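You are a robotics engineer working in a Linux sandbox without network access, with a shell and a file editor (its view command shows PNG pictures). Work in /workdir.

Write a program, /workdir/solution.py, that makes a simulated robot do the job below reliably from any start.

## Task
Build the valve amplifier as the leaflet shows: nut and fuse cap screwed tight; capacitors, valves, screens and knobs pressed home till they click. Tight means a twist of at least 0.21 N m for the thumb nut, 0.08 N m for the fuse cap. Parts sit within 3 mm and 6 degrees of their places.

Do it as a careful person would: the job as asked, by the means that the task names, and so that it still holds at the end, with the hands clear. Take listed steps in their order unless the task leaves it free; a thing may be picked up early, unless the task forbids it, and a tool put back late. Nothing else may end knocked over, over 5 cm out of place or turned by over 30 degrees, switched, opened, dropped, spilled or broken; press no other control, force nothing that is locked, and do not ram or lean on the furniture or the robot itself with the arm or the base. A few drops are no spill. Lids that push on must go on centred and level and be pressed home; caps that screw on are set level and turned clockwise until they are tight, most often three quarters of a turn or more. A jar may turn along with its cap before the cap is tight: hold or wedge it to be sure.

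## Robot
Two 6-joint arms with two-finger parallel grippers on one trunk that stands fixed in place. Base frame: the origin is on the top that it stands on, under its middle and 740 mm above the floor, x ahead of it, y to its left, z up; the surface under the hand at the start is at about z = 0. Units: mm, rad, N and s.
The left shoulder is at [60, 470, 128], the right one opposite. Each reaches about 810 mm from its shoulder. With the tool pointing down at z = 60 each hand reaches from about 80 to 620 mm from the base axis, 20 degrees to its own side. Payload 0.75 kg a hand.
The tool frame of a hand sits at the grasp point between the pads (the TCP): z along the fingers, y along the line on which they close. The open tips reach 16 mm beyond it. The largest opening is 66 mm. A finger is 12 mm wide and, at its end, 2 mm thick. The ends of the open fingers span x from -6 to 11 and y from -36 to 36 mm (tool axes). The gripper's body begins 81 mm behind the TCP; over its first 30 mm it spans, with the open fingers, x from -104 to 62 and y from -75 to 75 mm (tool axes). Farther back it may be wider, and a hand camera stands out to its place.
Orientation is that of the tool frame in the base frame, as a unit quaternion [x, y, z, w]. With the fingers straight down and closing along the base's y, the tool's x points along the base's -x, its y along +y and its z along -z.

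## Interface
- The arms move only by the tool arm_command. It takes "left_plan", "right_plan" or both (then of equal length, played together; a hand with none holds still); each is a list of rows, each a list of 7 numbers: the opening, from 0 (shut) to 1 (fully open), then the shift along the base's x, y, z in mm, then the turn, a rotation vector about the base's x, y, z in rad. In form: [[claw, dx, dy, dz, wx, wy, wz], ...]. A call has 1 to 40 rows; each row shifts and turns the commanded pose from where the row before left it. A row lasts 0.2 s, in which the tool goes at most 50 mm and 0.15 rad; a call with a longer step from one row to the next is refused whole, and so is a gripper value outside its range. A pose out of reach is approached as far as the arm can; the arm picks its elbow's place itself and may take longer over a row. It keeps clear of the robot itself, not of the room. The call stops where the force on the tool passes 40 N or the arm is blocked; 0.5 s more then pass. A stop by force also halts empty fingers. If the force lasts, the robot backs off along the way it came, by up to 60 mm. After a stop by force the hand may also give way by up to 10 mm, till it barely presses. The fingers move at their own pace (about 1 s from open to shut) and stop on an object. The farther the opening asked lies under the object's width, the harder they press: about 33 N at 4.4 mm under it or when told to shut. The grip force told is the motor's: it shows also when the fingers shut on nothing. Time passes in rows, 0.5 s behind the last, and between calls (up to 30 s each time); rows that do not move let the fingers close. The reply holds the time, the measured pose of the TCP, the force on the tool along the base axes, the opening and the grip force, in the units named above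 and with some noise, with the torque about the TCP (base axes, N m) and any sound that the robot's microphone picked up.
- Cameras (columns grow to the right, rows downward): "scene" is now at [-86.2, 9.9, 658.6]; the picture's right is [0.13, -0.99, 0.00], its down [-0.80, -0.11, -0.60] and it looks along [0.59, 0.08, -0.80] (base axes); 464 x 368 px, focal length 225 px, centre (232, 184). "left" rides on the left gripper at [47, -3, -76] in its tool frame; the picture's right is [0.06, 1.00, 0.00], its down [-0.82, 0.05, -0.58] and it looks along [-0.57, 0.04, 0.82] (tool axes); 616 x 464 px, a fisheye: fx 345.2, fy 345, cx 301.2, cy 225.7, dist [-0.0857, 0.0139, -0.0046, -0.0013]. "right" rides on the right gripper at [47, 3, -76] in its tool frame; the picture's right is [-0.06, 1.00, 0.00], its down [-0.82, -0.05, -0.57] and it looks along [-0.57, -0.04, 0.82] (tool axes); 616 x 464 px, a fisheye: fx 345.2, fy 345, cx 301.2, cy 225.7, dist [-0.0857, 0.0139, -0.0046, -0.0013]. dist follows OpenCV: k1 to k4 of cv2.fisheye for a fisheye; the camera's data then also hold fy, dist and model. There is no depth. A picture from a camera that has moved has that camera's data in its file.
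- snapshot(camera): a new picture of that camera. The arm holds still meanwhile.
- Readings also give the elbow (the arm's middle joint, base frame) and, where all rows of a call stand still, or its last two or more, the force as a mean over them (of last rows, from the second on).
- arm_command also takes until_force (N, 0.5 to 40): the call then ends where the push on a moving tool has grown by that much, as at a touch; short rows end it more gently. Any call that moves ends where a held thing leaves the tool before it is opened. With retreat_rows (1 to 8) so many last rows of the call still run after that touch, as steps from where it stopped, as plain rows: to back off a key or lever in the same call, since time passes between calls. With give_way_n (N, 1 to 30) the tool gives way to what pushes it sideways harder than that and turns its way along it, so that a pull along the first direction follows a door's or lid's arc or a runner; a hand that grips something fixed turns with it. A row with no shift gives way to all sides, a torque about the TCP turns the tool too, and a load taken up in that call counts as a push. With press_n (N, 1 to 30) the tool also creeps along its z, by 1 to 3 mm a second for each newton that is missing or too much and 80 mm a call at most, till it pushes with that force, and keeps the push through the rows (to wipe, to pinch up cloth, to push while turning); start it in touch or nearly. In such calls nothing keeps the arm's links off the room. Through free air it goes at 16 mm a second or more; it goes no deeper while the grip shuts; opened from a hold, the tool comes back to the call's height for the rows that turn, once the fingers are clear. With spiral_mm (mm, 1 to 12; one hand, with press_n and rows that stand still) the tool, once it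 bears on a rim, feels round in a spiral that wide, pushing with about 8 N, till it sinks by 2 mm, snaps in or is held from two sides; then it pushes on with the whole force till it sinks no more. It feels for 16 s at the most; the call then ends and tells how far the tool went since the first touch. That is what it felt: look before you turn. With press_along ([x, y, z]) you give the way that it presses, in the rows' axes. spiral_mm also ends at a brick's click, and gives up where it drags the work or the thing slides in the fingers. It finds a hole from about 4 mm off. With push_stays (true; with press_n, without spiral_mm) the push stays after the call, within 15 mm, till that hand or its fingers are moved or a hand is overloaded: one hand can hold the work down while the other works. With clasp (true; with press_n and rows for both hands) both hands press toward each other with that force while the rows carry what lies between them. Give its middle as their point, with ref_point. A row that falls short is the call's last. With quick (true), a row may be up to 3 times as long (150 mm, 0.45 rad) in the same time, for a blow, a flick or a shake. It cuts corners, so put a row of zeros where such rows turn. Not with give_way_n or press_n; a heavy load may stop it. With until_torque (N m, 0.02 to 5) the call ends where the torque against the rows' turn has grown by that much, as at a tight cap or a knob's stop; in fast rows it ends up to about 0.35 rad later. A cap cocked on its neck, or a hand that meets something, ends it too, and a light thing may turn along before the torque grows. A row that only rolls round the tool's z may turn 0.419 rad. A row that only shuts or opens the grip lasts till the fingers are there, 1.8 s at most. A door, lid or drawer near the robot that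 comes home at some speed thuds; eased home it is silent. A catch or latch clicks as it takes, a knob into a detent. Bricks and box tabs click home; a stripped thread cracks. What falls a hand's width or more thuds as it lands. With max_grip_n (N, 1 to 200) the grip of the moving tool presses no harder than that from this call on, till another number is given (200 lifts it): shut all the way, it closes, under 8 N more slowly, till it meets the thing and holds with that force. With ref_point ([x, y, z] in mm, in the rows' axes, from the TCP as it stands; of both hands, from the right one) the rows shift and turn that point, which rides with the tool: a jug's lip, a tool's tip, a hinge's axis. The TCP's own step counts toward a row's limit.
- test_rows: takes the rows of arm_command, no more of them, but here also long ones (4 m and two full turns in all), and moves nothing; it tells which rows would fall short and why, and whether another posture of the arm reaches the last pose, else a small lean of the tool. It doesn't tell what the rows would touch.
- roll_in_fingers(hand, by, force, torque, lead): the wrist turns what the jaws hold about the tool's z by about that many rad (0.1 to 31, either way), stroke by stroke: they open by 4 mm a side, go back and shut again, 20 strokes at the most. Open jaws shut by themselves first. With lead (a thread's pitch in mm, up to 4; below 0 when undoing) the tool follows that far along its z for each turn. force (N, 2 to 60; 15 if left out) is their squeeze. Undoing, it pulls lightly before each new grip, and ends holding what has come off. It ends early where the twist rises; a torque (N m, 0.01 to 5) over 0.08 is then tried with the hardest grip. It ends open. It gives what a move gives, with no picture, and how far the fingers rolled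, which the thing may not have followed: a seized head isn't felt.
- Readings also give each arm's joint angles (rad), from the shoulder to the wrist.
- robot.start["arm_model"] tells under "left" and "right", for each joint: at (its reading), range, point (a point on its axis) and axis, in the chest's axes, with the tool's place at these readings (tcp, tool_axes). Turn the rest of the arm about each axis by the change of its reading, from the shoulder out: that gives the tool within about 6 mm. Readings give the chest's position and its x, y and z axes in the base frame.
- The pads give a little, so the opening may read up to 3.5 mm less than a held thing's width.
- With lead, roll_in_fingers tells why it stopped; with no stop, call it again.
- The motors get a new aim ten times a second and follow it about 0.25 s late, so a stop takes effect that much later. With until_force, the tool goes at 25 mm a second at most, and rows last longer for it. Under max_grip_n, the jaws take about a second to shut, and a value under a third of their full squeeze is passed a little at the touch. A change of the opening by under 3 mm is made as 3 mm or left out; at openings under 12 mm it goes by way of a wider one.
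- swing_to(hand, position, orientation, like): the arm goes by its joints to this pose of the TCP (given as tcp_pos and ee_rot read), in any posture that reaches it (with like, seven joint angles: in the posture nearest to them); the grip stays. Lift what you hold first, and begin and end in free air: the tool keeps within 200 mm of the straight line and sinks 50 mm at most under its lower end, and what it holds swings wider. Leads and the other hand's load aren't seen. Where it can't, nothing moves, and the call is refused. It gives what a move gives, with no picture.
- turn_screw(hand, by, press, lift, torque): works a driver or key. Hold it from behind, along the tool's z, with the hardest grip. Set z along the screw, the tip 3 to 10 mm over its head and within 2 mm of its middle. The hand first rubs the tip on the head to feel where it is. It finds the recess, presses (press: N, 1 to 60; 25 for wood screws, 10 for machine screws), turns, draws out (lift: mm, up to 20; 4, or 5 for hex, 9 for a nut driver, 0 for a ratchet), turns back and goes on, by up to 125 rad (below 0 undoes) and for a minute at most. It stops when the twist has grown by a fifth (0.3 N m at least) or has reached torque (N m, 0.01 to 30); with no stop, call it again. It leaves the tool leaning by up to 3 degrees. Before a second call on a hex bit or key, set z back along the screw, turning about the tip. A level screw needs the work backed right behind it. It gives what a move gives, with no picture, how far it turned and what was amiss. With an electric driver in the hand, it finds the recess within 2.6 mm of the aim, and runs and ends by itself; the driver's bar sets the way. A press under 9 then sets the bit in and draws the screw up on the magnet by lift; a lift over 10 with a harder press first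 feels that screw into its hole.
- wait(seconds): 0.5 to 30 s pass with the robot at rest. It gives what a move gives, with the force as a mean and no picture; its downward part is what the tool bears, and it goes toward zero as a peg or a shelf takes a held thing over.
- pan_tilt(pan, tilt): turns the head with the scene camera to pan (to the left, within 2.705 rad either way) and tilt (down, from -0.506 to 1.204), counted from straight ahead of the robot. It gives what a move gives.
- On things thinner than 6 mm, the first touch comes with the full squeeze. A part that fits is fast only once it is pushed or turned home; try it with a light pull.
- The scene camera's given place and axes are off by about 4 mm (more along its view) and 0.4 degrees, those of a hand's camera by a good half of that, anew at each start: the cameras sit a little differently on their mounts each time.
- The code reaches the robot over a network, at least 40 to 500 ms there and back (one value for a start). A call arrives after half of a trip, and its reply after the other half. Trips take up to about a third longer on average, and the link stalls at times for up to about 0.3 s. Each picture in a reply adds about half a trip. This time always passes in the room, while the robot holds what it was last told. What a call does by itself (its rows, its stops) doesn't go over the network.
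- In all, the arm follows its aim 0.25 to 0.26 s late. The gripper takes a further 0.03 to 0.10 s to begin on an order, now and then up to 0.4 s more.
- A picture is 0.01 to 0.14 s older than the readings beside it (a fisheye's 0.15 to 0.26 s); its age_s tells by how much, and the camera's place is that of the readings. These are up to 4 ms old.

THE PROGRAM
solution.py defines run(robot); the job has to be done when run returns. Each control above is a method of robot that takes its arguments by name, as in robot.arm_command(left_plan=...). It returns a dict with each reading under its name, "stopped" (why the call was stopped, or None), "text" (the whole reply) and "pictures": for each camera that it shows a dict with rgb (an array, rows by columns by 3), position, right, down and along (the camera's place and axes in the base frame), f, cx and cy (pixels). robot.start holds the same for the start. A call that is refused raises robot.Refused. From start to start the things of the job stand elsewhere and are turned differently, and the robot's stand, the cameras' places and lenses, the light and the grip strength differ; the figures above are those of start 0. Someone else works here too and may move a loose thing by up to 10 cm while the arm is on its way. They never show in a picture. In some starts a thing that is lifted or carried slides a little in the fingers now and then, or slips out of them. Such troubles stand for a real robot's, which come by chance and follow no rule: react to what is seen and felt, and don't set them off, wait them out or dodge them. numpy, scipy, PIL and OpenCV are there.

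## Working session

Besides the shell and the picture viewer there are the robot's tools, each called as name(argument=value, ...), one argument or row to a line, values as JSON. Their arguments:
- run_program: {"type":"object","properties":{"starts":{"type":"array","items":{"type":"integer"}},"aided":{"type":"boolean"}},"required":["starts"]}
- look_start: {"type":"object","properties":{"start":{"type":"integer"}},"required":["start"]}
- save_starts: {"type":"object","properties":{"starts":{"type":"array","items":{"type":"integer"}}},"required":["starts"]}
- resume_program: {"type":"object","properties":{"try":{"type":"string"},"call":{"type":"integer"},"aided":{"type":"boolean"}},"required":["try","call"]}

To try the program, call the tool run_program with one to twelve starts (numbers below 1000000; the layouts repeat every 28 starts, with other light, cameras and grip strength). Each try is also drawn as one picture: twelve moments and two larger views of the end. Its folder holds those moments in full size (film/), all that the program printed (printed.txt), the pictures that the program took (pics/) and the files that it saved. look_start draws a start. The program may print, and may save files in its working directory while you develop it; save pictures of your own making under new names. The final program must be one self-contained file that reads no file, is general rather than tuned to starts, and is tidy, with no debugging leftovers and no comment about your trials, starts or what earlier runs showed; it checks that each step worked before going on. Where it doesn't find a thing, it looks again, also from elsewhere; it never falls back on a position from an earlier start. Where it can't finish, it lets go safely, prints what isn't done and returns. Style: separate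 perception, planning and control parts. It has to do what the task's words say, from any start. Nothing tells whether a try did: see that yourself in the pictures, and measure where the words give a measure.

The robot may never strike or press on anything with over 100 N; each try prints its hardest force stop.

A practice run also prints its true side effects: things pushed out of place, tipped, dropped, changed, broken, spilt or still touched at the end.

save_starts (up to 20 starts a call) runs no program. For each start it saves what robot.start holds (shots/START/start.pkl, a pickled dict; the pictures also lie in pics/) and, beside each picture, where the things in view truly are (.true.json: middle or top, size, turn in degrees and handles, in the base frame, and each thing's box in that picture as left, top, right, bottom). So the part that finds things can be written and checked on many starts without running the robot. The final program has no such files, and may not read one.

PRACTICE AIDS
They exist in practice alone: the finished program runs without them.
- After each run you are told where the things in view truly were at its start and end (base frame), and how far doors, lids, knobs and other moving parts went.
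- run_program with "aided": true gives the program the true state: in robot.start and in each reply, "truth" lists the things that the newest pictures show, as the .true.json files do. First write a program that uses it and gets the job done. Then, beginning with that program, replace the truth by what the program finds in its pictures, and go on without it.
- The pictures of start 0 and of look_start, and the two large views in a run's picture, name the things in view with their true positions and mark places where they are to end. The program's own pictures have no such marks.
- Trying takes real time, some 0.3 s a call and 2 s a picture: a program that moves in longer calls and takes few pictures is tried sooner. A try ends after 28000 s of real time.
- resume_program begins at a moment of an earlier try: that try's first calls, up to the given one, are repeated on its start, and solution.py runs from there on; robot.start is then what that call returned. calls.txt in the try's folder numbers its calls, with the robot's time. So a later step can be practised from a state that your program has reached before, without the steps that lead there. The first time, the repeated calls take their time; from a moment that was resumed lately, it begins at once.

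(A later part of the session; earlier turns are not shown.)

```bash
cd /workdir/dev; wc -l src/*; cat src/60_handling.py
```

```text
    10 src/00_head.py
    22 src/05_kit.py
   175 src/06_parts.py
   146 src/10_geometry.py
   194 src/20_pictures.py
   228 src/22_chassis.py
    25 src/24_table.py
   271 src/26_parts.py
    81 src/27_edges.py
   236 src/30_room.py
   200 src/32_moves.py
   256 src/40_hand.py
   173 src/50_scout.py
   336 src/60_handling.py
    95 src/70_build.py
  2448 total


# =====================================================================================================
# Control: handling one part
# =====================================================================================================

class Carry:
    """One hand's work on a part that is meant for a seat: it takes the part and leaves it at a stop on the table."""

    def __init__(self, scout, source, move, seat):
        self.scout, self.room, self.rig = scout, scout.room, scout.rig
        self.source, self.move, self.seat, self.kind = source, move, seat, seat.kind
        self.hand = self.rig.use(move.side)
        self.held, self.in_seat, self.rig.latched = None, False, False

    @property
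    def part(self):
        return Part.at(self.kind, self.hand.tool @ self.held)

    @property
    def gripped(self):
        return -4.5 < self.hand.gap - self.move.grip.width < 2.5

    def check_grip(self):
        note('gap', self.hand.gap, 'of', self.move.grip.width)
        if not self.gripped:
            raise Trouble(f"the {self.kind.name} is not in the fingers")

    def reach_down(self):
        """Lowers the open fingers on either side of the part."""
        hand, stance = self.hand, self.move.take.tool
        above = shifted(stance, UP * (self.source.top + 9 - lowest_tip(stance)))
        hand.claw = self.move.take.opening / MAX_GAP
        hand.come_over(above, 20)
        for _ in range(2):
            hand.settle(above, 1.8, 4)
            met = hand.correct(shifted(stance, UP * 6), until_force=20) or hand.correct(stance, 30)
            miss = step_between(hand.tool, stance)
            note('at', bool(met), miss[:3], hand.force)
            if not met and (np.hypot(*miss[:2]) > 1.8 or miss[2] < -1.5):
                met = hand.correct(stance, 30)
                note('at', bool(met), step_between(hand.tool, stance)[:3], hand.force)
            if not met:
                return
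            hand.go(above)
        raise Trouble(f"the fingers do not get down beside the {self.kind.name}")

    def take(self):
        hand = self.hand
        self.reach_down()
        hand.shut()
        self.check_grip()
        self.room.parts.remove(self.source)
        held = inverse(hand.tool) @ payload(self.source).frame
        self.held = nudged(held, np.r_[0, -held[1, 3], 0, turn_between(held[:3, 2], unit(held[:3, 2] * [1, 0, 1]))])
        note('taken', held[:3, 3], held[:3, 2] * 57.3, held=self.held, kind=self.kind.name)
        hand.load = self.move.grip.load
        if self.source.kind is FUSE_STAND:
            self.room.parts.append(Part(EMPTY_STAND, self.source.foot, UP))
            hand.rise(22, 20.0)
        elif self.source.seat:
            hand.rise(self.source.seat.clear - self.source.seat.home + 8, 25.0)
        hand.rise(45)
        self.check_grip()

    def let_go(self, opening):
        height = 45 if self.held is None else self.part.top + 28 - lowest_tip(self.hand.tool)
        self.hand.load, self.held = NO_BALLS, None
        self.hand.open_to(opening)
        self.hand.rise(height)

    def set_down(self, stop, stance):
        hand = self.hand
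        goal = aligned(stance.tool, self.held, payload(stop).foot, stop.axis)
        hand.come_over(shifted(goal, UP * 25), 20)
        self.check_grip()
        hand.settle(shifted(goal, UP * 14), 1 if self.kind is FUSE else 4, 4)
        for _ in range(3):
            hand.touch_down(hand.tool[2, 3] - goal[2, 3] + 22)
            note('touch', 'z off', hand.tool[2, 3] - goal[2, 3], hand.force)
            if hand.tool[2, 3] - goal[2, 3] < 4.5:
                break
        self.check_grip()
        self.room.parts.append(Part(stop.kind, np.r_[self.part.foot[:2], stop.foot[2]], stop.axis, way_round=1.0))
        self.let_go(stance.opening)

    def deliver(self):
        self.set_down(self.move.stop, self.move.leave)

    def back_out(self):
        """After a trouble: puts back what is still in the fingers, gets the hand clear and looks for what was lost."""
        if self.held is not None and self.gripped and not self.in_seat:
            with suppress(Trouble):
                self.hand.rise(30)
                if self.source.seat:
                    self.set_down(*MovePlanner(self.room, self.source, self.seat, []).refuge(self.move))
                else:
                    self.set_down(self.source, self.move.take)
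                return
        lost, place = self.held is not None and not self.in_seat, self.hand.tool[:3, 3]
        self.let_go(self.move.leave.opening if self.in_seat else self.move.take.opening)
        if lost:
            self.scout.search(self.kind, place, Scout.NEAR)


class Fitting(Carry):
    """A carry that ends with the part made fast in its seat."""

    PECKS = ((0, 0), (0, 0), (0.9, 0.5), (-0.9, 0.5), (0, -1.0))
    TIP_MIDDLE = np.array([3.5, 0.0, TIP])

    def __init__(self, scout, source, move, seat):
        super().__init__(scout, source, move, seat)
        self.chassis, self.aside = self.room.calibration.chassis, np.zeros(2)

    @property
    def offset(self):
        """How far the part's foot is beside its seat, in the chassis's axes, and its height."""
        return carry(inverse(self.seat.frame(self.chassis, 0)), self.part.foot)

    def goal(self, height, aside=(0, 0)):
        """The tool pose that puts the part's foot at this height over its seat."""
        frame = self.seat.frame(self.chassis, height)
        return aligned(self.move.leave.tool, self.held, carry(frame, [*(self.aside + aside), 0]), frame[:3, 2])

    def look(self):
        """Sees in one picture how the part sits in the fingers and where the chassis is; tells whether it was made out."""
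        picture = self.hand.look()
        self.held = fit_held(picture, self.hand.tool, self.kind, self.held)
        chassis = self.scout.chassis_seen(picture, self.part, 16)
        if chassis is not None:
            self.chassis = chassis
        return chassis is not None

    def hover(self):
        """Brings the part over its seat and looks; tells whether the chassis was made out."""
        hand, clear = self.hand, self.seat.clear
        height = max((h for h in (34, 28) if hand.arm.ease(self.goal(clear + h)) > -0.1), default=22)
        hand.come_over(self.goal(clear + height), 10)
        hand.correct(self.goal(clear + 16), rest=3)
        self.check_grip()
        return self.look()

    def has_sunk(self):
        """Whether the part has gone into its seat; where the arm's feel leaves a doubt, a picture decides."""
        depth = self.seat.entry - self.offset[2]
        note('peck', self.offset - UP * self.seat.entry, 57.3 * (self.part.axis @ self.chassis[:3, :3])[:2], self.hand.force, self.hand.gap)
        self.check_grip()
        if depth > self.seat.sunk / 2 and (depth < 5.5 or self.hand.force[2] > 7):
            self.look()
            note('seen', self.offset - UP * self.seat.entry)
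        return self.seat.entry - self.offset[2] > self.seat.sunk and np.hypot(*self.offset[:2]) < 4

    def back_off(self):
        """Lifts the part off the rim and looks again. If it met the rim early, it sits that much lower in the fingers."""
        early = self.offset[2] - self.seat.entry
        if early > 1.5 and self.hand.force[2] > 7:
            self.held = self.held @ pose(None, -UP * min(early, 8))
        self.hand.go(self.goal(self.seat.entry + 8), rest=3)
        self.look()

    def enter(self):
        """Tries to get the part into its seat, by light pecks and then by feeling round; tells whether it went in."""
        hand, seat = self.hand, self.seat
        if seat.clear > seat.entry:
            hand.settle(self.goal(seat.clear + 6), 1.2, 3)
            hand.correct(self.goal(seat.entry + 9), 40, until_force=20)
            note('over', self.offset - UP * seat.entry, hand.force)
            if self.offset[2] > seat.entry + 18:
                return False
        for aside in self.PECKS:
            hand.settle(self.goal(seat.entry + 4, aside), 0.7, 2)
            hand.correct(self.goal(seat.entry - 4.5, aside), 12)
            note('first', self.offset - UP * seat.entry, hand.force)
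            hand.make_up(self.goal(seat.entry - 7.5), 12)
            if self.has_sunk():
                return True
            self.back_off()
        hand.settle(self.goal(seat.entry + 4), 0.7, 2)
        note('SPIRAL')
        hand.bear_down(9, 5, spiral_mm=4)
        return self.has_sunk()

    def slides_down(self):
        """Lowers the part that has gone into its seat as far as it slides; tells whether that is all the way."""
        hand, seat = self.hand, self.seat
        for push in (0, 6):
            hand.go(self.goal(seat.home - 2), 25, push=push)
            hand.make_up(self.goal(seat.home + 1), 25)
            note('down', self.offset - UP * seat.home, hand.force, hand.gap)
            if self.offset[2] < seat.home + 4.5:
                return True
        return False

    def insert(self):
        for _ in range(3):
            self.aside = np.zeros(2)
            if not self.hover():
                self.scout.find_chassis_again(self.hand, self.kind, self.held)
                self.chassis = self.room.calibration.chassis
                self.hover()
            if self.enter():
                self.aside = self.offset[:2]
                if self.seat.way == SCREW or self.slides_down():
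                    return
            self.hand.go(self.goal(self.seat.clear + 8), 30, 0)
            self.hand.rise(17)
        raise Trouble(f"the {self.kind.name} does not go into its place")

    def deliver(self):
        """Puts the part in its seat and makes it fast; one that does not click is booked as standing loose there."""
        self.insert()
        self.in_seat = True
        if self.seat.way == SCREW:
            self.screw_tight()
        elif self.seat.way == SLIDE:
            self.let_go(self.move.leave.opening)
        elif not self.press_home():
            frame = self.seat.frame(self.chassis, self.seat.home)
            self.room.parts.append(Part(self.kind, frame[:3, 3], frame[:3, 2], seat=self.seat))
            return
        self.hand.send(self.hand.still(2))  # note
        note('picture', self.hand.look() and 'after')
        self.room.filled.append(self.seat)

    def push(self, place, forces):
        """Pushes straight down at a tool pose, harder and harder, till the part snaps in or the fingers slide; then eases off."""
        hand, heights = self.hand, []

        def level():
            return shifted(place, UP * (hand.tool[2, 3] - place[2, 3]))

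        for force in forces:
            if self.rig.latched or hand.force[2] > 29 or (heights and heights[-1] < min(heights[0], place[2, 3] + 1) - 2.5):
                break
            hand.go(level(), 25, 3, force)
            heights.append(hand.tool[2, 3])
            note('push', force, step_between(place, hand.tool)[:3], hand.force, hand.gap)
        hand.go(level())

    def press_on_top(self, stance, steady):
        """Presses on the part's top with the tips of the fingers: by the joints' give, or with a steady force."""
        hand, seat = self.hand, self.seat
        top = carry(seat.frame(self.chassis, seat.home + self.kind.height), [*self.aside, 0])
        on_top = pose(stance[:3, :3], top - stance[:3, :3] @ self.TIP_MIDDLE)
        hand.open_to(max(self.kind.radius, 12))
        hand.settle(shifted(on_top, 10 * UP), 1, 3)
        hand.correct(shifted(on_top, -2 * UP), 15)
        note('down', step_between(on_top, hand.tool)[:3], hand.force, hand.gap)
        if steady:
            hand.bear_down(24, 12)
            note('steady', step_between(on_top, hand.tool)[:3], hand.force)
        else:
            self.push(on_top, (14, 20, 26))

    def press_home(self):
        """Presses with the part in the fingers as hard as they hold it, then if need be on its top; tells whether it clicked."""
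        home = self.goal(self.seat.home)
        with suppress(Trouble):
            self.push(home, (8, 14, 20, 26))
        self.let_go(self.move.leave.opening)
        for steady in (False, True):
            if not self.rig.latched:
                note('ON TOP')
                with suppress(Trouble):
                    self.press_on_top(home, steady)
                self.hand.rise(30)
        return self.rig.latched

    def resists(self, end):
        """Whether the part stands up to its torque, tried in slow turns."""
        reached = 0.0
        for torque in self.seat.trials:
            before = self.hand.posture[5]  # note
            if self.hand.roll_to(end) < 0.05 or not self.hand.twist(0.22, 0.02, torque):
                note('slow', torque, 'passed')
                break
            note('slow', torque, 'by %.3f' % abs(self.hand.posture[5] - before), self.hand.force, self.offset, self.hand.gap)
            reached = torque
        return reached > self.seat.torque

    def stroke(self, end, step):
        """Bears on the part and turns it till the last joint is near this angle; tells whether it got tight before."""
        hand = self.hand
        hand.go(shifted(hand.tool, -UP), push=5)
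        for _ in range(4):
            met = hand.roll_to(end) > 0.3 and hand.twist(hand.roll_to(end) - 0.25, step, 0.1)
            note('rolled', met, hand.force, self.offset, hand.gap)
            if not (met and self.gripped):
                break
            if self.resists(end):
                return self.gripped
        return False

    def regrip(self, start, height):
        """Opens, rolls the wrist back and grips the part anew, centred on where the camera sees it; tells whether it is there."""
        hand, grip = self.hand, self.move.grip
        frame = self.seat.frame(self.chassis, height)
        frame[:2, 3] = self.part.foot[:2]
        hand.claw = (grip.width + 12) / MAX_GAP
        hand.send(hand.still(2) + hand.roll_rows(hand.roll_to(start)) + hand.still(3))
        picture = hand.look()
        chassis = self.scout.chassis_seen(picture, Part.at(self.kind, frame), 16)
        if chassis is not None:
            self.chassis, frame = chassis, self.seat.frame(chassis, height)
        guess = frame  # note
        frame, sharpness = fit_edges(picture, self.kind, frame, np.diag([1.2, 1.2, 0.5, 0, 0, 0])[:3], frame[:3, 3])
        note('centre', sharpness, frame[:3, 3] - guess[:3, 3], 'from hand', frame[:3, 3] - self.part.foot)
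        hand.settle(aligned(hand.tool, inverse(grip.tool), frame[:3, 3], frame[:3, 2]), 0.6, 2)
        hand.shut()
        self.held = inverse(hand.tool) @ frame
        note('regrip', hand.gap, self.held[:3, 3])
        return self.gripped

    def screw_tight(self):
        hand, seat = self.hand, self.seat
        start, end = free_roll(self.room, hand.arm, hand.tool)
        needed, turned = 2 * math.pi * (seat.entry - LEAD_IN - seat.home) / PITCH, 0.0
        note('roll range', float(start), float(end))
        for _ in range(30):
            before, tight = hand.posture[5], False
            with suppress(Trouble):
                tight = self.stroke(end, 0.3 if turned + hand.roll_to(end) < 0.8 * needed else 0.12)
            turned += abs(hand.posture[5] - before)
            note('turned', float(turned), tight)
            if tight and (turned > 0.7 * needed or self.offset[2] < seat.home + 1.2):
                note('TIGHT', float(turned))
                hand.go(hand.tool)
                return self.let_go(self.move.leave.opening)
            if turned > 2 * needed:
                break
            height = seat.home + max(needed - turned, 0) * PITCH / (2 * math.pi)
            if not (self.regrip(start, height) or self.regrip(start, height)):
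                self.in_seat = False
                raise Trouble(f"the {self.kind.name} has come off its thread")
        raise Trouble(f"the {self.kind.name} does not get tight")
```

```bash
cd /workdir/dev; cat src/70_build.py
```

```text
# =====================================================================================================
# The job
# =====================================================================================================

class Builder:
    """Works through the leaflet's steps, in their order."""

    MOST_CARRIES, MOST_TROUBLES, SPARE_FITTINGS = 14, 6, 3

    def __init__(self, robot):
        self.rig = Rig(robot)
        self.scout = Scout(self.rig)

    def choose(self, seat, near, shunned):
        """The part for a seat with its next carry: one that stands loose in a seat, or else the nearest that a hand gets at."""
        room = self.rig.room
        if not room.loose(seat.kind):
            self.scout.search(seat.kind, near, Scout.EVERYWHERE)
        loose = sorted(room.loose(seat.kind), key=lambda part: np.linalg.norm(part.middle - near))
        for part in [part for part in loose if part.seat] or loose:
            move = MovePlanner(room, part, seat, shunned).plan()
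            if move:
                return part, move
        room.parts = [part for part in room.parts if part.seat or part not in loose]
        raise Trouble(f"no {seat.kind.name} is to be seen where a hand gets at it")

    def confirm(self, part, move, seat, shunned):
        """The part as seen from close by with the hand that is to take it, and the carry planned anew for that."""
        for _ in range(3):
            side, part = move.side, self.scout.inspect(part, move)
            move = MovePlanner(self.rig.room, part, seat, shunned, side).plan()
            if move is None:
                raise Trouble(f"no hand gets at the {seat.kind.name}")
            if move.side == side:
                break
        return part, move

    def do(self, seat):
        """Brings a part to a seat and tells whether it got fast there; after a trouble it starts over, with another grip."""
        near, shunned, troubles = seat.frame(self.rig.calibration.chassis, 0)[:3, 3], [], []
        for _ in range(self.MOST_CARRIES):
            move = job = None
            try:
                part, move = self.choose(seat, near, shunned)
                near = part.middle
                if not part.seat:
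                    part, move = self.confirm(part, move, seat, shunned)
                note('plan', move.side, move.grip.slant, float(move.cost), move.take.opening - move.grip.width, part.middle, part.axis, '->', move.stop and (move.stop.middle, move.stop.state))
                job = (Carry if move.stop else Fitting)(self.scout, part, move, seat)
                job.take()
                job.deliver()
                if not move.stop:
                    return seat in self.rig.room.filled
                near = move.stop.middle
            except Trouble as trouble:
                note('TROUBLE', trouble)
                note('picture', job and job.hand.look() and 'trouble')
                troubles.append(trouble)
                if move and (job or part in self.rig.room.parts):
                    shunned.append((move.side, move.grip.slant))
                if job:
                    job.back_out()
                if len(troubles) == self.MOST_TROUBLES or (job and job.in_seat):
                    raise
        raise Trouble(f"the {seat.kind.name} does not get to its place")

    def fill_one(self, seats):
        """Fills one of these seats of one kind and tells which: a part that does not click in one is moved on to the next."""
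        for seat in islice(cycle(seats), len(seats) + self.SPARE_FITTINGS):
            note('=====', seat.name)
            if self.do(seat):
                return seat
        raise Trouble(f"the {seats[0].kind.name} does not click home")

    def build(self):
        undone = list(STEPS)
        try:
            self.scout.survey()
            note('stock', len(self.rig.room.parts))
            while undone:
                undone.remove(self.fill_one([seat for seat in undone if seat.kind is undone[0].kind]))
            print("The amplifier is built.")
        except Trouble as trouble:
            note('GIVEN UP', trouble)
            print(f"Stopped, since {trouble}. Not done: {', '.join(seat.name for seat in undone)}.")
        for hand in self.rig.hands.values():
            with suppress(Trouble):
                if self.rig.room:
                    hand.park()


def run(robot):
    Builder(robot).build()
```

```bash
cd /workdir/dev; cat src/00_head.py src/05_kit.py src/06_parts.py src/40_hand.py
```

```text
"""Builds the valve amplifier as its leaflet shows."""
import math
from contextlib import suppress
from dataclasses import dataclass
from functools import cached_property, lru_cache
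from itertools import cycle, islice

import cv2
import numpy as np
from scipy.spatial.transform import Rotation


# =====================================================================================================
# The kit and the hands (mm). The chassis frame has x from V1 to V6, y towards the back, z up from the table.
# =====================================================================================================

DECK = 40.0
DECK_HALF = (160.0, 100.0)
RIM_TOP = 49.0
BOLT, BOLT_TOP, PAD_RADIUS = (-108.0, 60.0), 92.0, 30.5
FUSE_HOLDER, HOLDER_TOP = (117.5, 62.0), 58.0
VALVE_RINGS = {"V1": (-134.0, -6.0, 12.0, 14.9), "V2": (-80.0, -6.0, 9.4, 12.0), "V3": (-28.0, -6.0, 9.4, 12.0),
               "V4": (24.0, -6.0, 9.4, 12.0), "V5": (79.0, -6.0, 13.9, 16.9), "V6": (135.0, -6.0, 13.9, 16.9)}
CLIP_RINGS = {"C1": (-20.0, 62.0, 16.5), "C2": (45.0, 62.0, 16.5)}
DIALS, DIAL_RADIUS, SHAFT_TOP = {"GAIN": (-70.0, -66.0), "TONE": (0.0, -66.0), "LEVEL": (70.0, -66.0)}, 17.0, 52.0
LEAFLET_SIZE, LEAFLET_LEAN = (420.0, 300.0), math.radians(30)

SIDES = ("left", "right")
MAX_GAP = 66.0
TIP, TIP_EDGES, PAD = 16.0, np.array([-6.0, 11.0]), np.array([3.0, 0.0, 9.5])
CAMERA_MOUNTS = {"left": ((-28.10, -26.45, 83.60), (47.0, -2.8, -75.75)),
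                 "right": ((-26.88, -28.53, 90.17), (47.0, 2.8, -75.75))}

(PLAIN, WARM, WOOD, BLUE, GREEN, GREENISH, RED, REDDISH, ORANGE, YELLOW, BRASS, BAND, GREY, DARK, SHADE, LIT, SMOKY, SILVER,
 MIRROR, METAL, GLASS) = range(21)
STANDING, LYING, UPSIDE_DOWN = "standing", "lying", "upside down"


@dataclass(frozen=True)
class Kind:
    """A kind of part: a body of revolution that is built of cylinders (from, to, radius, look), foot first.

    Its sharp edges are the outlines of its walls (from, to, radius), of its rims (height, radius) and of a valve's dome.
    """

    name: str
    height: float
    radius: float
    key: int
    usually: str
    pieces: tuple
    walls: tuple = ()
    rims: tuple = ()
    upright: tuple = ()

    def guise(self, standing):
        """The look that it is first spotted by, and its pieces; a standing valve shows mainly its silvered dome."""
        return (SILVER, self.upright) if standing and self.upright else (self.key, self.pieces)


def valve(name, height, radius, colour, base, plate):
    dome = height - 0.5 * radius
    return Kind(name, height, radius, colour, LYING,
                ((0, 16, base, colour), (2, 5, base + 0.05, BAND if colour == SMOKY else PLAIN), (16, height - 9, plate, SMOKY),
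                 (height - 9, height - 3, plate, PLAIN), (18, height - 2, radius, GLASS)),
                ((0, 16, base), (14 + 0.7 * radius, height - radius, radius), (height - 9.5, height - 6, 0.8 * radius)),
                ((-0.5, 0.97 * base), (14 + 0.7 * radius, radius), (height - 9, 0.85 * radius)),
                ((0, 5, base, PLAIN), (5, 16, base, {GREEN: GREENISH, RED: REDDISH, SMOKY: SHADE}[colour]), (16, dome - 4, radius, PLAIN),
                 (dome - 1, dome + 1, 0.83 * radius, SILVER)))


def knob(name, colour):
    return Kind(name, 19.5, 11.6, colour, STANDING, ((0, 14.5, 11.6, SHADE), (14.5, 19.5, 11.5, colour), (19, 19.6, 2.5, LIT)),
                ((0, 19.5, 11.5),), ((1.5, 11.4), (13.9, 11.5), (19.7, 10.4)))


TRANSFORMER = Kind("ring transformer", 30, 29, ORANGE, STANDING,
                   ((0, 30, 28.4, ORANGE), (10, 20, 29, PLAIN), (-0.1, 30.1, 3.1, SHADE)),
                   ((4, 26, 28.4), (0, 30, 20)), ((29.5, 3.4), (11.2, 29), (19.5, 28.5), (28.5, 27.5)))
DISC = Kind("clamp disc", 11, 24, GREY, STANDING, ((0, 3, 24, METAL), (3, 11, 10.8, METAL), (-0.1, 11.1, 3.1, SHADE)),
            ((0, 3, 24), (3, 11, 10.6)), ((2.5, 23.9), (11, 10.6), (10.6, 3.4)))
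NUT = Kind("thumb nut", 14, 14, YELLOW, STANDING, ((0, 14, 13.8, BRASS), (-0.1, 14.1, 2.8, SHADE)),
           ((0, 14, 13.8),), ((3.8, 13.5), (14.7, 13.3), (14.7, 3.2)))
FUSE = Kind("fuse", 32, 3.2, GREY, STANDING, ((0, 32, 3.15, METAL), (6, 26, 3.2, GREY)),
            ((0, 32, 3.15),), ((1, 3.15), (7, 3.15), (26, 3.15), (32.5, 3.15)))
FUSE_CAP = Kind("fuse cap", 27, 11, SMOKY, STANDING, ((0, 27, 11, DARK), (26, 27.1, 7.3, GREY)),
                ((0, 27, 11),), ((1.5, 11), (27, 10.3), (27, 7.1)))
CAPACITOR = Kind("capacitor", 46, 15, BLUE, LYING, ((0, 45.6, 15, BLUE), (45, 46, 12, METAL)),
                 ((0, 46, 15),), ((0.5, 15), (46, 14), (46.3, 11.7)))
SCREEN = Kind("valve screen", 52, 14.5, GREY, LYING, ((0, 52, 14.5, METAL), (-0.1, 1, 12.5, DARK), (51, 52.1, 4.5, DARK)),
              ((0, 52, 14.5),), ((1, 14.5), (0, 12.5), (52, 14.5), (52, 5.4)))
GREEN_VALVE = valve("green valve", 46, 10, GREEN, 9.0, 6.0)
RED_VALVE = valve("red valve", 62, 13, RED, 11.4, 7.5)
BLACK_VALVE = valve("black valve", 80, 15.5, SMOKY, 13.4, 9.5)
RED_KNOB, BLUE_KNOB, YELLOW_KNOB = knob("red knob", RED), knob("blue knob", BLUE), knob("yellow knob", YELLOW)
FUSE_STAND = Kind("fuse stand", 36, 15, GREY, STANDING,
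                  ((0, 14.9, 15, PLAIN), (14, 15, 14, MIRROR), (15, 35.5, 3.2, PLAIN), (35.5, 36, 3.15, GREY)),
                  ((0, 15, 15), (15, 36, 3.15)), ((0, 15), (15, 15), (30, 3.15), (36, 3.15)))
STAND_TOP, FUSE_IN_STAND = 15.0, 4.0
EMPTY_STAND = Kind("empty fuse stand", STAND_TOP, 15, PLAIN, STANDING, ())
TUBES = (CAPACITOR, SCREEN)
KIT = {TRANSFORMER: 1, DISC: 1, NUT: 1, FUSE_STAND: 1, FUSE_CAP: 1, CAPACITOR: 2, GREEN_VALVE: 3, SCREEN: 3,
       RED_VALVE: 1, BLACK_VALVE: 2, RED_KNOB: 1, BLUE_KNOB: 1, YELLOW_KNOB: 1}


SLIDE, PRESS, SCREW = "slide", "press", "screw"
LEAD_IN, PITCH = 4.5, 1.0


@dataclass(frozen=True)
class Seat:
    """A step of the leaflet: a part's place on the chassis, and the heights of its foot on the way there.

    Above `clear` it is free to move sideways, at `entry` it meets the narrow fit, and at `home` it is to stay.
    It is surely in once it is `sunk` mm below the entry. What is screwed on is tight at `torque`, and is tried with
    each of the `trials` (N m).
    """

    name: str
    kind: Kind
    at: tuple
    clear: float
    entry: float
    home: float
    way: str
    sunk: float = 4.2
    torque: float = 0.0
    trials: tuple = ()

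    def frame(self, chassis, height):
        return shifted(chassis, chassis[:3, :3] @ [*self.at[:2], height])


STEPS = (
    Seat("transformer", TRANSFORMER, BOLT, BOLT_TOP, BOLT_TOP, DECK, SLIDE),
    Seat("clamp disc", DISC, BOLT, BOLT_TOP, BOLT_TOP, DECK + 30, SLIDE),
    Seat("thumb nut", NUT, BOLT, BOLT_TOP, BOLT_TOP, DECK + 41, SCREW, 2.8, 0.21, (0.15, 0.22, 0.27, 0.33)),
    Seat("fuse", FUSE, FUSE_HOLDER, HOLDER_TOP, HOLDER_TOP, DECK, SLIDE),
    Seat("fuse cap", FUSE_CAP, FUSE_HOLDER, DECK + 32, HOLDER_TOP, DECK + 10, SCREW, 1.4, 0.08, (0.1, 0.16)),
    *(Seat(name, CAPACITOR, CLIP_RINGS[name], RIM_TOP, RIM_TOP, DECK, PRESS) for name in ("C1", "C2")),
    *(Seat(name, GREEN_VALVE, VALVE_RINGS[name], RIM_TOP, RIM_TOP, DECK, PRESS) for name in ("V2", "V3", "V4")),
    *(Seat("screen " + name, SCREEN, VALVE_RINGS[name], DECK + 46, RIM_TOP, DECK, PRESS) for name in ("V2", "V3", "V4")),
    Seat("V1", RED_VALVE, VALVE_RINGS["V1"], RIM_TOP, RIM_TOP, DECK, PRESS),
    *(Seat(name, BLACK_VALVE, VALVE_RINGS[name], RIM_TOP, RIM_TOP, DECK, PRESS) for name in ("V5", "V6")),
    *(Seat(name, kind, DIALS[name], SHAFT_TOP, SHAFT_TOP, DECK + 1, PRESS)
      for name, kind in (("GAIN", RED_KNOB), ("TONE", BLUE_KNOB), ("LEVEL", YELLOW_KNOB))))


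@dataclass(eq=False)
class Part:
    """A part's pose, with how well it fits the pictures, how much of it they show and how sure its way round is.

    One that stands loose in a seat knows that seat.
    """

    kind: Kind
    foot: np.ndarray
    axis: np.ndarray
    fit: float = 0.0
    view: float = 0.0
    way_round: float = 0.0
    seat: Seat = None

    @classmethod
    def at(cls, kind, frame):
        return cls(kind, frame[:3, 3], frame[:3, 2])

    @property
    def middle(self):
        return self.foot + self.axis * self.kind.height / 2

    @property
    def state(self):
        return STANDING if self.axis[2] > 0.7 else UPSIDE_DOWN if self.axis[2] < -0.7 else LYING

    @property
    def heading(self):
        return math.atan2(self.axis[1], self.axis[0])

    @property
    def level(self):
        """The height of what it rests on."""
        return self.middle[2] - (self.kind.radius if self.state == LYING else self.kind.height / 2)

    @property
    def top(self):
        return 2 * self.middle[2] - self.level

    @property
    def core(self):
        """Points along its axis that lie a radius or more from its ends."""
        return self.middle + np.linspace(-1, 1, 5)[:, None] * self.axis * max(self.kind.height / 2 - self.kind.radius, 0)

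    @property
    def frame(self):
        """A frame at its foot with z along its axis; if it lies, x points straight down."""
        first, second = square_to(self.axis)
        return pose(np.column_stack([second, -first, self.axis]), self.foot)

    def reversed(self):
        return Part(self.kind, self.foot + self.axis * self.kind.height, -self.axis, self.fit, self.view, -self.way_round)

    def cylinders(self):
        """Rows of middle, axis, radius and half height."""
        kind = self.kind
        pieces = kind.pieces if kind in (DISC, FUSE_STAND) else [(0, kind.height, kind.radius, PLAIN)]
        return [(*(self.foot + self.axis * (low + high) / 2), *self.axis, radius, (high - low) / 2) for low, high, radius, _ in pieces]


# =====================================================================================================
# Control: one hand
# =====================================================================================================

class Trouble(Exception):
    """Something has not worked out."""


class Hand:
    """Moves one arm in calibrated coordinates and keeps its latest readings."""

    ROW_SHIFT, ROW_TURN, ROW_SWING, ROW_ROLL = 45.0, 0.14, 0.13, 0.4
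    PLAY, PLAY_PER_LOAD = np.radians([0.12, 0.28, 0.33, 0.13, 0.15, 0.18]), np.radians([0, 0.08, 0, 0, 0, 0])
    STIFFNESS = np.array([43.0, 265.0, 227.0, 78.0, 37.0, 10.4]) * 1000    # N mm per rad

    def __init__(self, rig, side):
        self.rig, self.side = rig, side
        self.model = rig.calibration
        self.arm = self.model.arms[side]
        self.take_readings(rig.robot.start)
        self.aim, self.strain, self.sag = self.read_pose, np.zeros(6), np.zeros(6)
        self.claw, self.load, self.balance = 1.0, NO_BALLS, 1.0

    def take_readings(self, reply):
        side = self.side
        rough = np.array(reply[side + "_joint angles"], float)[[0, 1, 3, 4, 5, 6]]
        self.joints = self.arm.refine(rough, np.array(reply[side + "_tcp_pos"], float))
        self.read_pose = self.arm.forward(self.joints)
        self.force = np.array(reply[side + "_ft_force"], float)
        self.gap = float(reply[side + "_finger_gap"])

    @property
    def tool(self):
        """The true pose of the tool."""
        return self.model.tool(self.side, self.joints)

    @property
    def posture(self):
        return self.model.true_joints(self.side, self.joints)

    @property
    def play(self):
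        """How far friction makes each joint lag behind its command; the shoulder lags the more, the more it bears."""
        return self.PLAY + self.PLAY_PER_LOAD * np.abs(self.arm.weight_torques(*self.arm.chain(self.joints)))

    @property
    def parking(self):
        return pose(hand_turn(math.pi), self.arm.shoulder + [220, 0, 130])

    def as_read(self, tool):
        """What the readings would tell with the tool truly at this pose."""
        joints = self.arm.solve(tool)
        if np.isnan(joints).any():
            return tool @ inverse(self.tool) @ self.read_pose
        return self.arm.forward(self.model.read_joints(self.side, joints))

    def rows_through(self, poses, pace=1.0):
        """Rows that start gently and lead from the first of these commanded poses through the others."""
        steps = np.array([step_between(a, b) for a, b in zip(poses, poses[1:])])
        swings = np.nan_to_num(np.abs(np.diff(self.arm.solve(np.array(poses))[:, 1:3], axis=0))).max(1)
        lengths = np.max([np.linalg.norm(steps[:, :3], axis=1) / self.ROW_SHIFT,
                          np.linalg.norm(steps[:, 3:], axis=1) / self.ROW_TURN, swings / self.ROW_SWING], 0) + 1e-9
        ends = np.cumsum(lengths)
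        marks = np.cumsum(np.minimum(0.35 * np.arange(1, ends[-1] / pace + 4), pace))
        marks = marks[:np.searchsorted(marks, ends[-1]) + 1]
        rows, here = [], poses[0]
        for mark in marks * ends[-1] / marks[-1]:
            i = min(np.searchsorted(ends, mark), len(steps) - 1)
            there = nudged(poses[i], steps[i] * (1 - (ends[i] - mark) / lengths[i]))
            rows.append(np.r_[self.claw, step_between(here, there)])
            here = there
        return rows

    def roll_rows(self, angle, step=ROW_ROLL):
        """Rows that turn the tool about its own axis, clockwise as seen from behind."""
        count = math.ceil(abs(angle) / step + 1e-9)
        return [np.r_[self.claw, 0, 0, 0, self.aim[:3, 2] * angle / count]] * count

    def rows_down(self, depth, speed):
        return self.rows_through([self.aim, shifted(self.aim, -UP * depth)], speed / 5 / self.ROW_SHIFT)

    def still(self, count):
        return [np.r_[self.claw, np.zeros(6)]] * count

    def send(self, rows, **options):
        """Plays the rows; tells why they were stopped, if they were."""
        while rows:
            now, rows = rows[:40], rows[40:]
            reply = self.rig.call("arm_command", **{self.side + "_plan": [row.tolist() for row in now]}, **options)
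            aims, play = [self.aim], self.play
            for row in now:
                aims.append(nudged(aims[-1], row[1:]))
            for change in np.nan_to_num(np.diff(self.arm.solve(np.array(aims)), axis=0)):
                self.strain = np.clip(self.strain + change, -play, play)
            self.aim = aims[-1]
            if "row's line" in reply["text"]:
                way = unit(step_between(aims[0], aims[-1])[:3])
                self.aim = shifted(self.aim, way * (step_between(self.aim, self.read_pose)[:3] @ way))
                break
            if reply["stopped"] or "out of reach" in reply["text"] or "press_n" in options:
                self.aim, self.strain = self.read_pose, np.zeros(6)
                break
        if "left the tool" in reply["text"] and not self.rig.latched:
            raise Trouble("the part has slipped out of the fingers")
        return reply["stopped"]

    def move(self, tool):
        self.send(self.rows_through([self.aim, self.as_read(tool)]))

    def go(self, goal, speed=60.0, rest=2, push=0.0, **options):
        """Goes straight to a goal, first taking up the play of the joints that turn back.

        The joints are soft: with a push, in N straight down, the command leads by just what they give under it.
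        """
        wanted, pace = self.as_read(goal), speed / 5 / self.ROW_SHIFT
        joints = self.arm.solve(wanted)
        if np.isnan(joints + self.arm.solve(self.aim)).any():
            return self.send(self.rows_through([self.aim, wanted], pace) + self.still(rest), **options)
        _, points, axes = self.arm.chain(self.posture)
        give = np.cross(axes, goal[:3, 3] - points) @ (-UP * push) / self.STIFFNESS
        change = joints + give - self.joints
        slack = (np.sign(change) * self.play - self.strain) * np.minimum(np.abs(change) / self.play, 1)
        taut = self.arm.forward(self.arm.solve(self.aim) + slack)
        end = self.arm.forward(joints + give + self.sag + self.strain + slack)
        return self.send(self.rows_through([self.aim, taut]) + self.rows_through([taut, end], pace) + self.still(rest), **options)

    def correct(self, goal, speed=60.0, rest=2, **options):
        """Goes to a goal from rest in free air, allowing for how far the arm now hangs off its command."""
        self.sag = np.nan_to_num(self.arm.solve(self.aim) - self.joints - self.strain)
        return self.go(goal, speed, rest, **options)

    def settle(self, goal, sideways, upwards):
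        """Corrects in free air until the tool is within so many mm of the goal, or comes no nearer."""
        for _ in range(5):
            miss = step_between(self.tool, goal)
            if np.hypot(*miss[:2]) < sideways and abs(miss[2]) < upwards and np.linalg.norm(miss[3:]) < 0.02:
                break
            self.correct(shifted(goal, -UP * miss[2] * (abs(miss[2]) < upwards)))
        note('   settled', _, step_between(self.tool, goal)[:3], np.degrees(step_between(self.tool, goal)[3:]))
        miss = step_between(self.tool, goal)
        if np.hypot(*miss[:2]) > sideways + 4 or abs(miss[2]) > upwards + 12:
            raise Trouble(f"the {self.side} hand does not get where it is to be")

    def make_up(self, goal, speed):
        """Goes on down, in short steps, by what the arm has fallen short of a goal, unless it bears on something."""
        for _ in range(4):
            short = self.tool[2, 3] - goal[2, 3]
            if short < 1.5 or self.force[2] > 7:
                break
            self.send(self.rows_down(min(short, 4), speed) + self.still(2))

    def rise(self, height, speed=90.0):
        """Goes straight up, as far as the arm reaches."""
        heights = [h for h in np.arange(height, 10, -5) if self.arm.ease(shifted(self.tool, UP * h)) > -0.1]
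        self.go(shifted(self.tool, UP * max(heights, default=10)), speed, 0)

    def touch_down(self, depth):
        """Lowers the tool slowly, by at most so many mm, till it meets something."""
        self.send(self.rows_down(depth, 15), until_force=7.0)

    def bear_down(self, force, rows, **options):
        """Lets the robot keep up a push straight down for so many rows."""
        down = self.read_pose[:3, :3] @ self.tool[:3, :3].T @ -UP
        self.send(self.still(rows), press_n=force, press_along=down.tolist(), **options)

    def roll_to(self, spin):
        """The roll that takes the last joint to this angle."""
        return self.arm.sign * (self.posture[5] - spin)

    def twist(self, angle, step, torque):
        """Rolls clockwise by at most this angle; tells whether it has met this torque."""
        return "torque grew" in (self.send(self.roll_rows(angle, step), until_torque=torque) or "")

    def open_to(self, gap):
        self.claw = min(gap / MAX_GAP, 1.0)
        self.send(self.still(2))

    def shut(self):
        self.claw = 0.0
        self.send(self.still(3))

    def travel(self, goal, *then, rest=0):
        """Goes to a posture on a clear path and straight on through further tool poses; if stopped, more warily."""
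        balls = hand_balls(max(self.gap, self.claw * MAX_GAP), self.load)
        for margin, pace in ((22, 1.0), (45, 0.6), (70, 0.4)):
            path = transit(self.rig.room, self.arm, self.posture, goal, balls, margin)
            poses = [self.arm.forward(self.model.read_joints(self.side, q)) for q in path] + [self.as_read(tool) for tool in then]
            stopped = self.send(self.rows_through([self.aim] + poses, pace) + self.still(rest))
            if not stopped and np.linalg.norm(self.aim[:3, 3] - poses[-1][:3, 3]) < 15:
                return
            note('TRAVEL STOP', margin)
            self.rise(25, 50.0)
        raise Trouble(f"the {self.side} arm finds no free way")

    def come_over(self, tool, height):
        """Travels to a tool pose by way of one above it."""
        heights = [h for h in np.linspace(height, 0, 5) if self.arm.ease(shifted(tool, UP * h)) > -0.1]
        goal = self.arm.solve(shifted(tool, UP * max(heights, default=0)))
        if np.isnan(goal).any():
            raise Trouble(f"the {self.side} arm does not reach that far")
        self.travel(goal, tool, rest=2)

    def park(self):
        if np.linalg.norm(self.tool[:3, 3] - self.parking[:3, 3]) > 40:
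            self.travel(self.arm.solve(self.parking))

    def look(self):
        picture = Picture(self.rig.call("snapshot", camera=self.side)["pictures"][self.side], self.balance)
        picture.taken = self.side, self.joints, self.gap
        self.rig.place(picture)
        return picture


class Rig:
    """The robot: its calibration, its hands, its head and its ear."""

    def __init__(self, robot):
        self.robot = robot
        self.calibration = Calibration()
        self.room, self.latched = None, False
        self.hands = {side: Hand(self, side) for side in SIDES}

    def call(self, control, **arguments):
        try:
            reply = getattr(self.robot, control)(**arguments)
        except self.robot.Refused as refusal:
            raise Trouble(f"the robot refuses: {refusal}") from refusal
        for side, hand in self.hands.items():
            if side + "_tcp_pos" in reply:
                hand.take_readings(reply)
        sounds = str(reply.get("heard"))
        latest = max(("snap", "click", "pop"), key=sounds.rfind)
        if latest in sounds:
            self.latched = latest != "pop"
        return reply

    def use(self, side):
        """That hand, with the other one out of its way."""
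        for other, hand in self.hands.items():
            if other != side:
                hand.park()
        return self.hands[side]

    def place(self, picture):
        """Gives a hand camera's picture its pose by the present calibration."""
        side, joints, gap = picture.taken
        tool = self.calibration.tool(side, joints)
        picture.place = tool @ self.calibration.mount(side)
        picture.block_fingers(tool, gap)

    def overview(self):
        data = self.call("snapshot", camera="scene")["pictures"]["scene"]
        table = np.stack(np.meshgrid(np.arange(100, 420, 8.0), np.arange(-420, 420, 8.0), [0]), -1).reshape(-1, 3)
        return Picture(data, white_balance(Picture(data), table))
```

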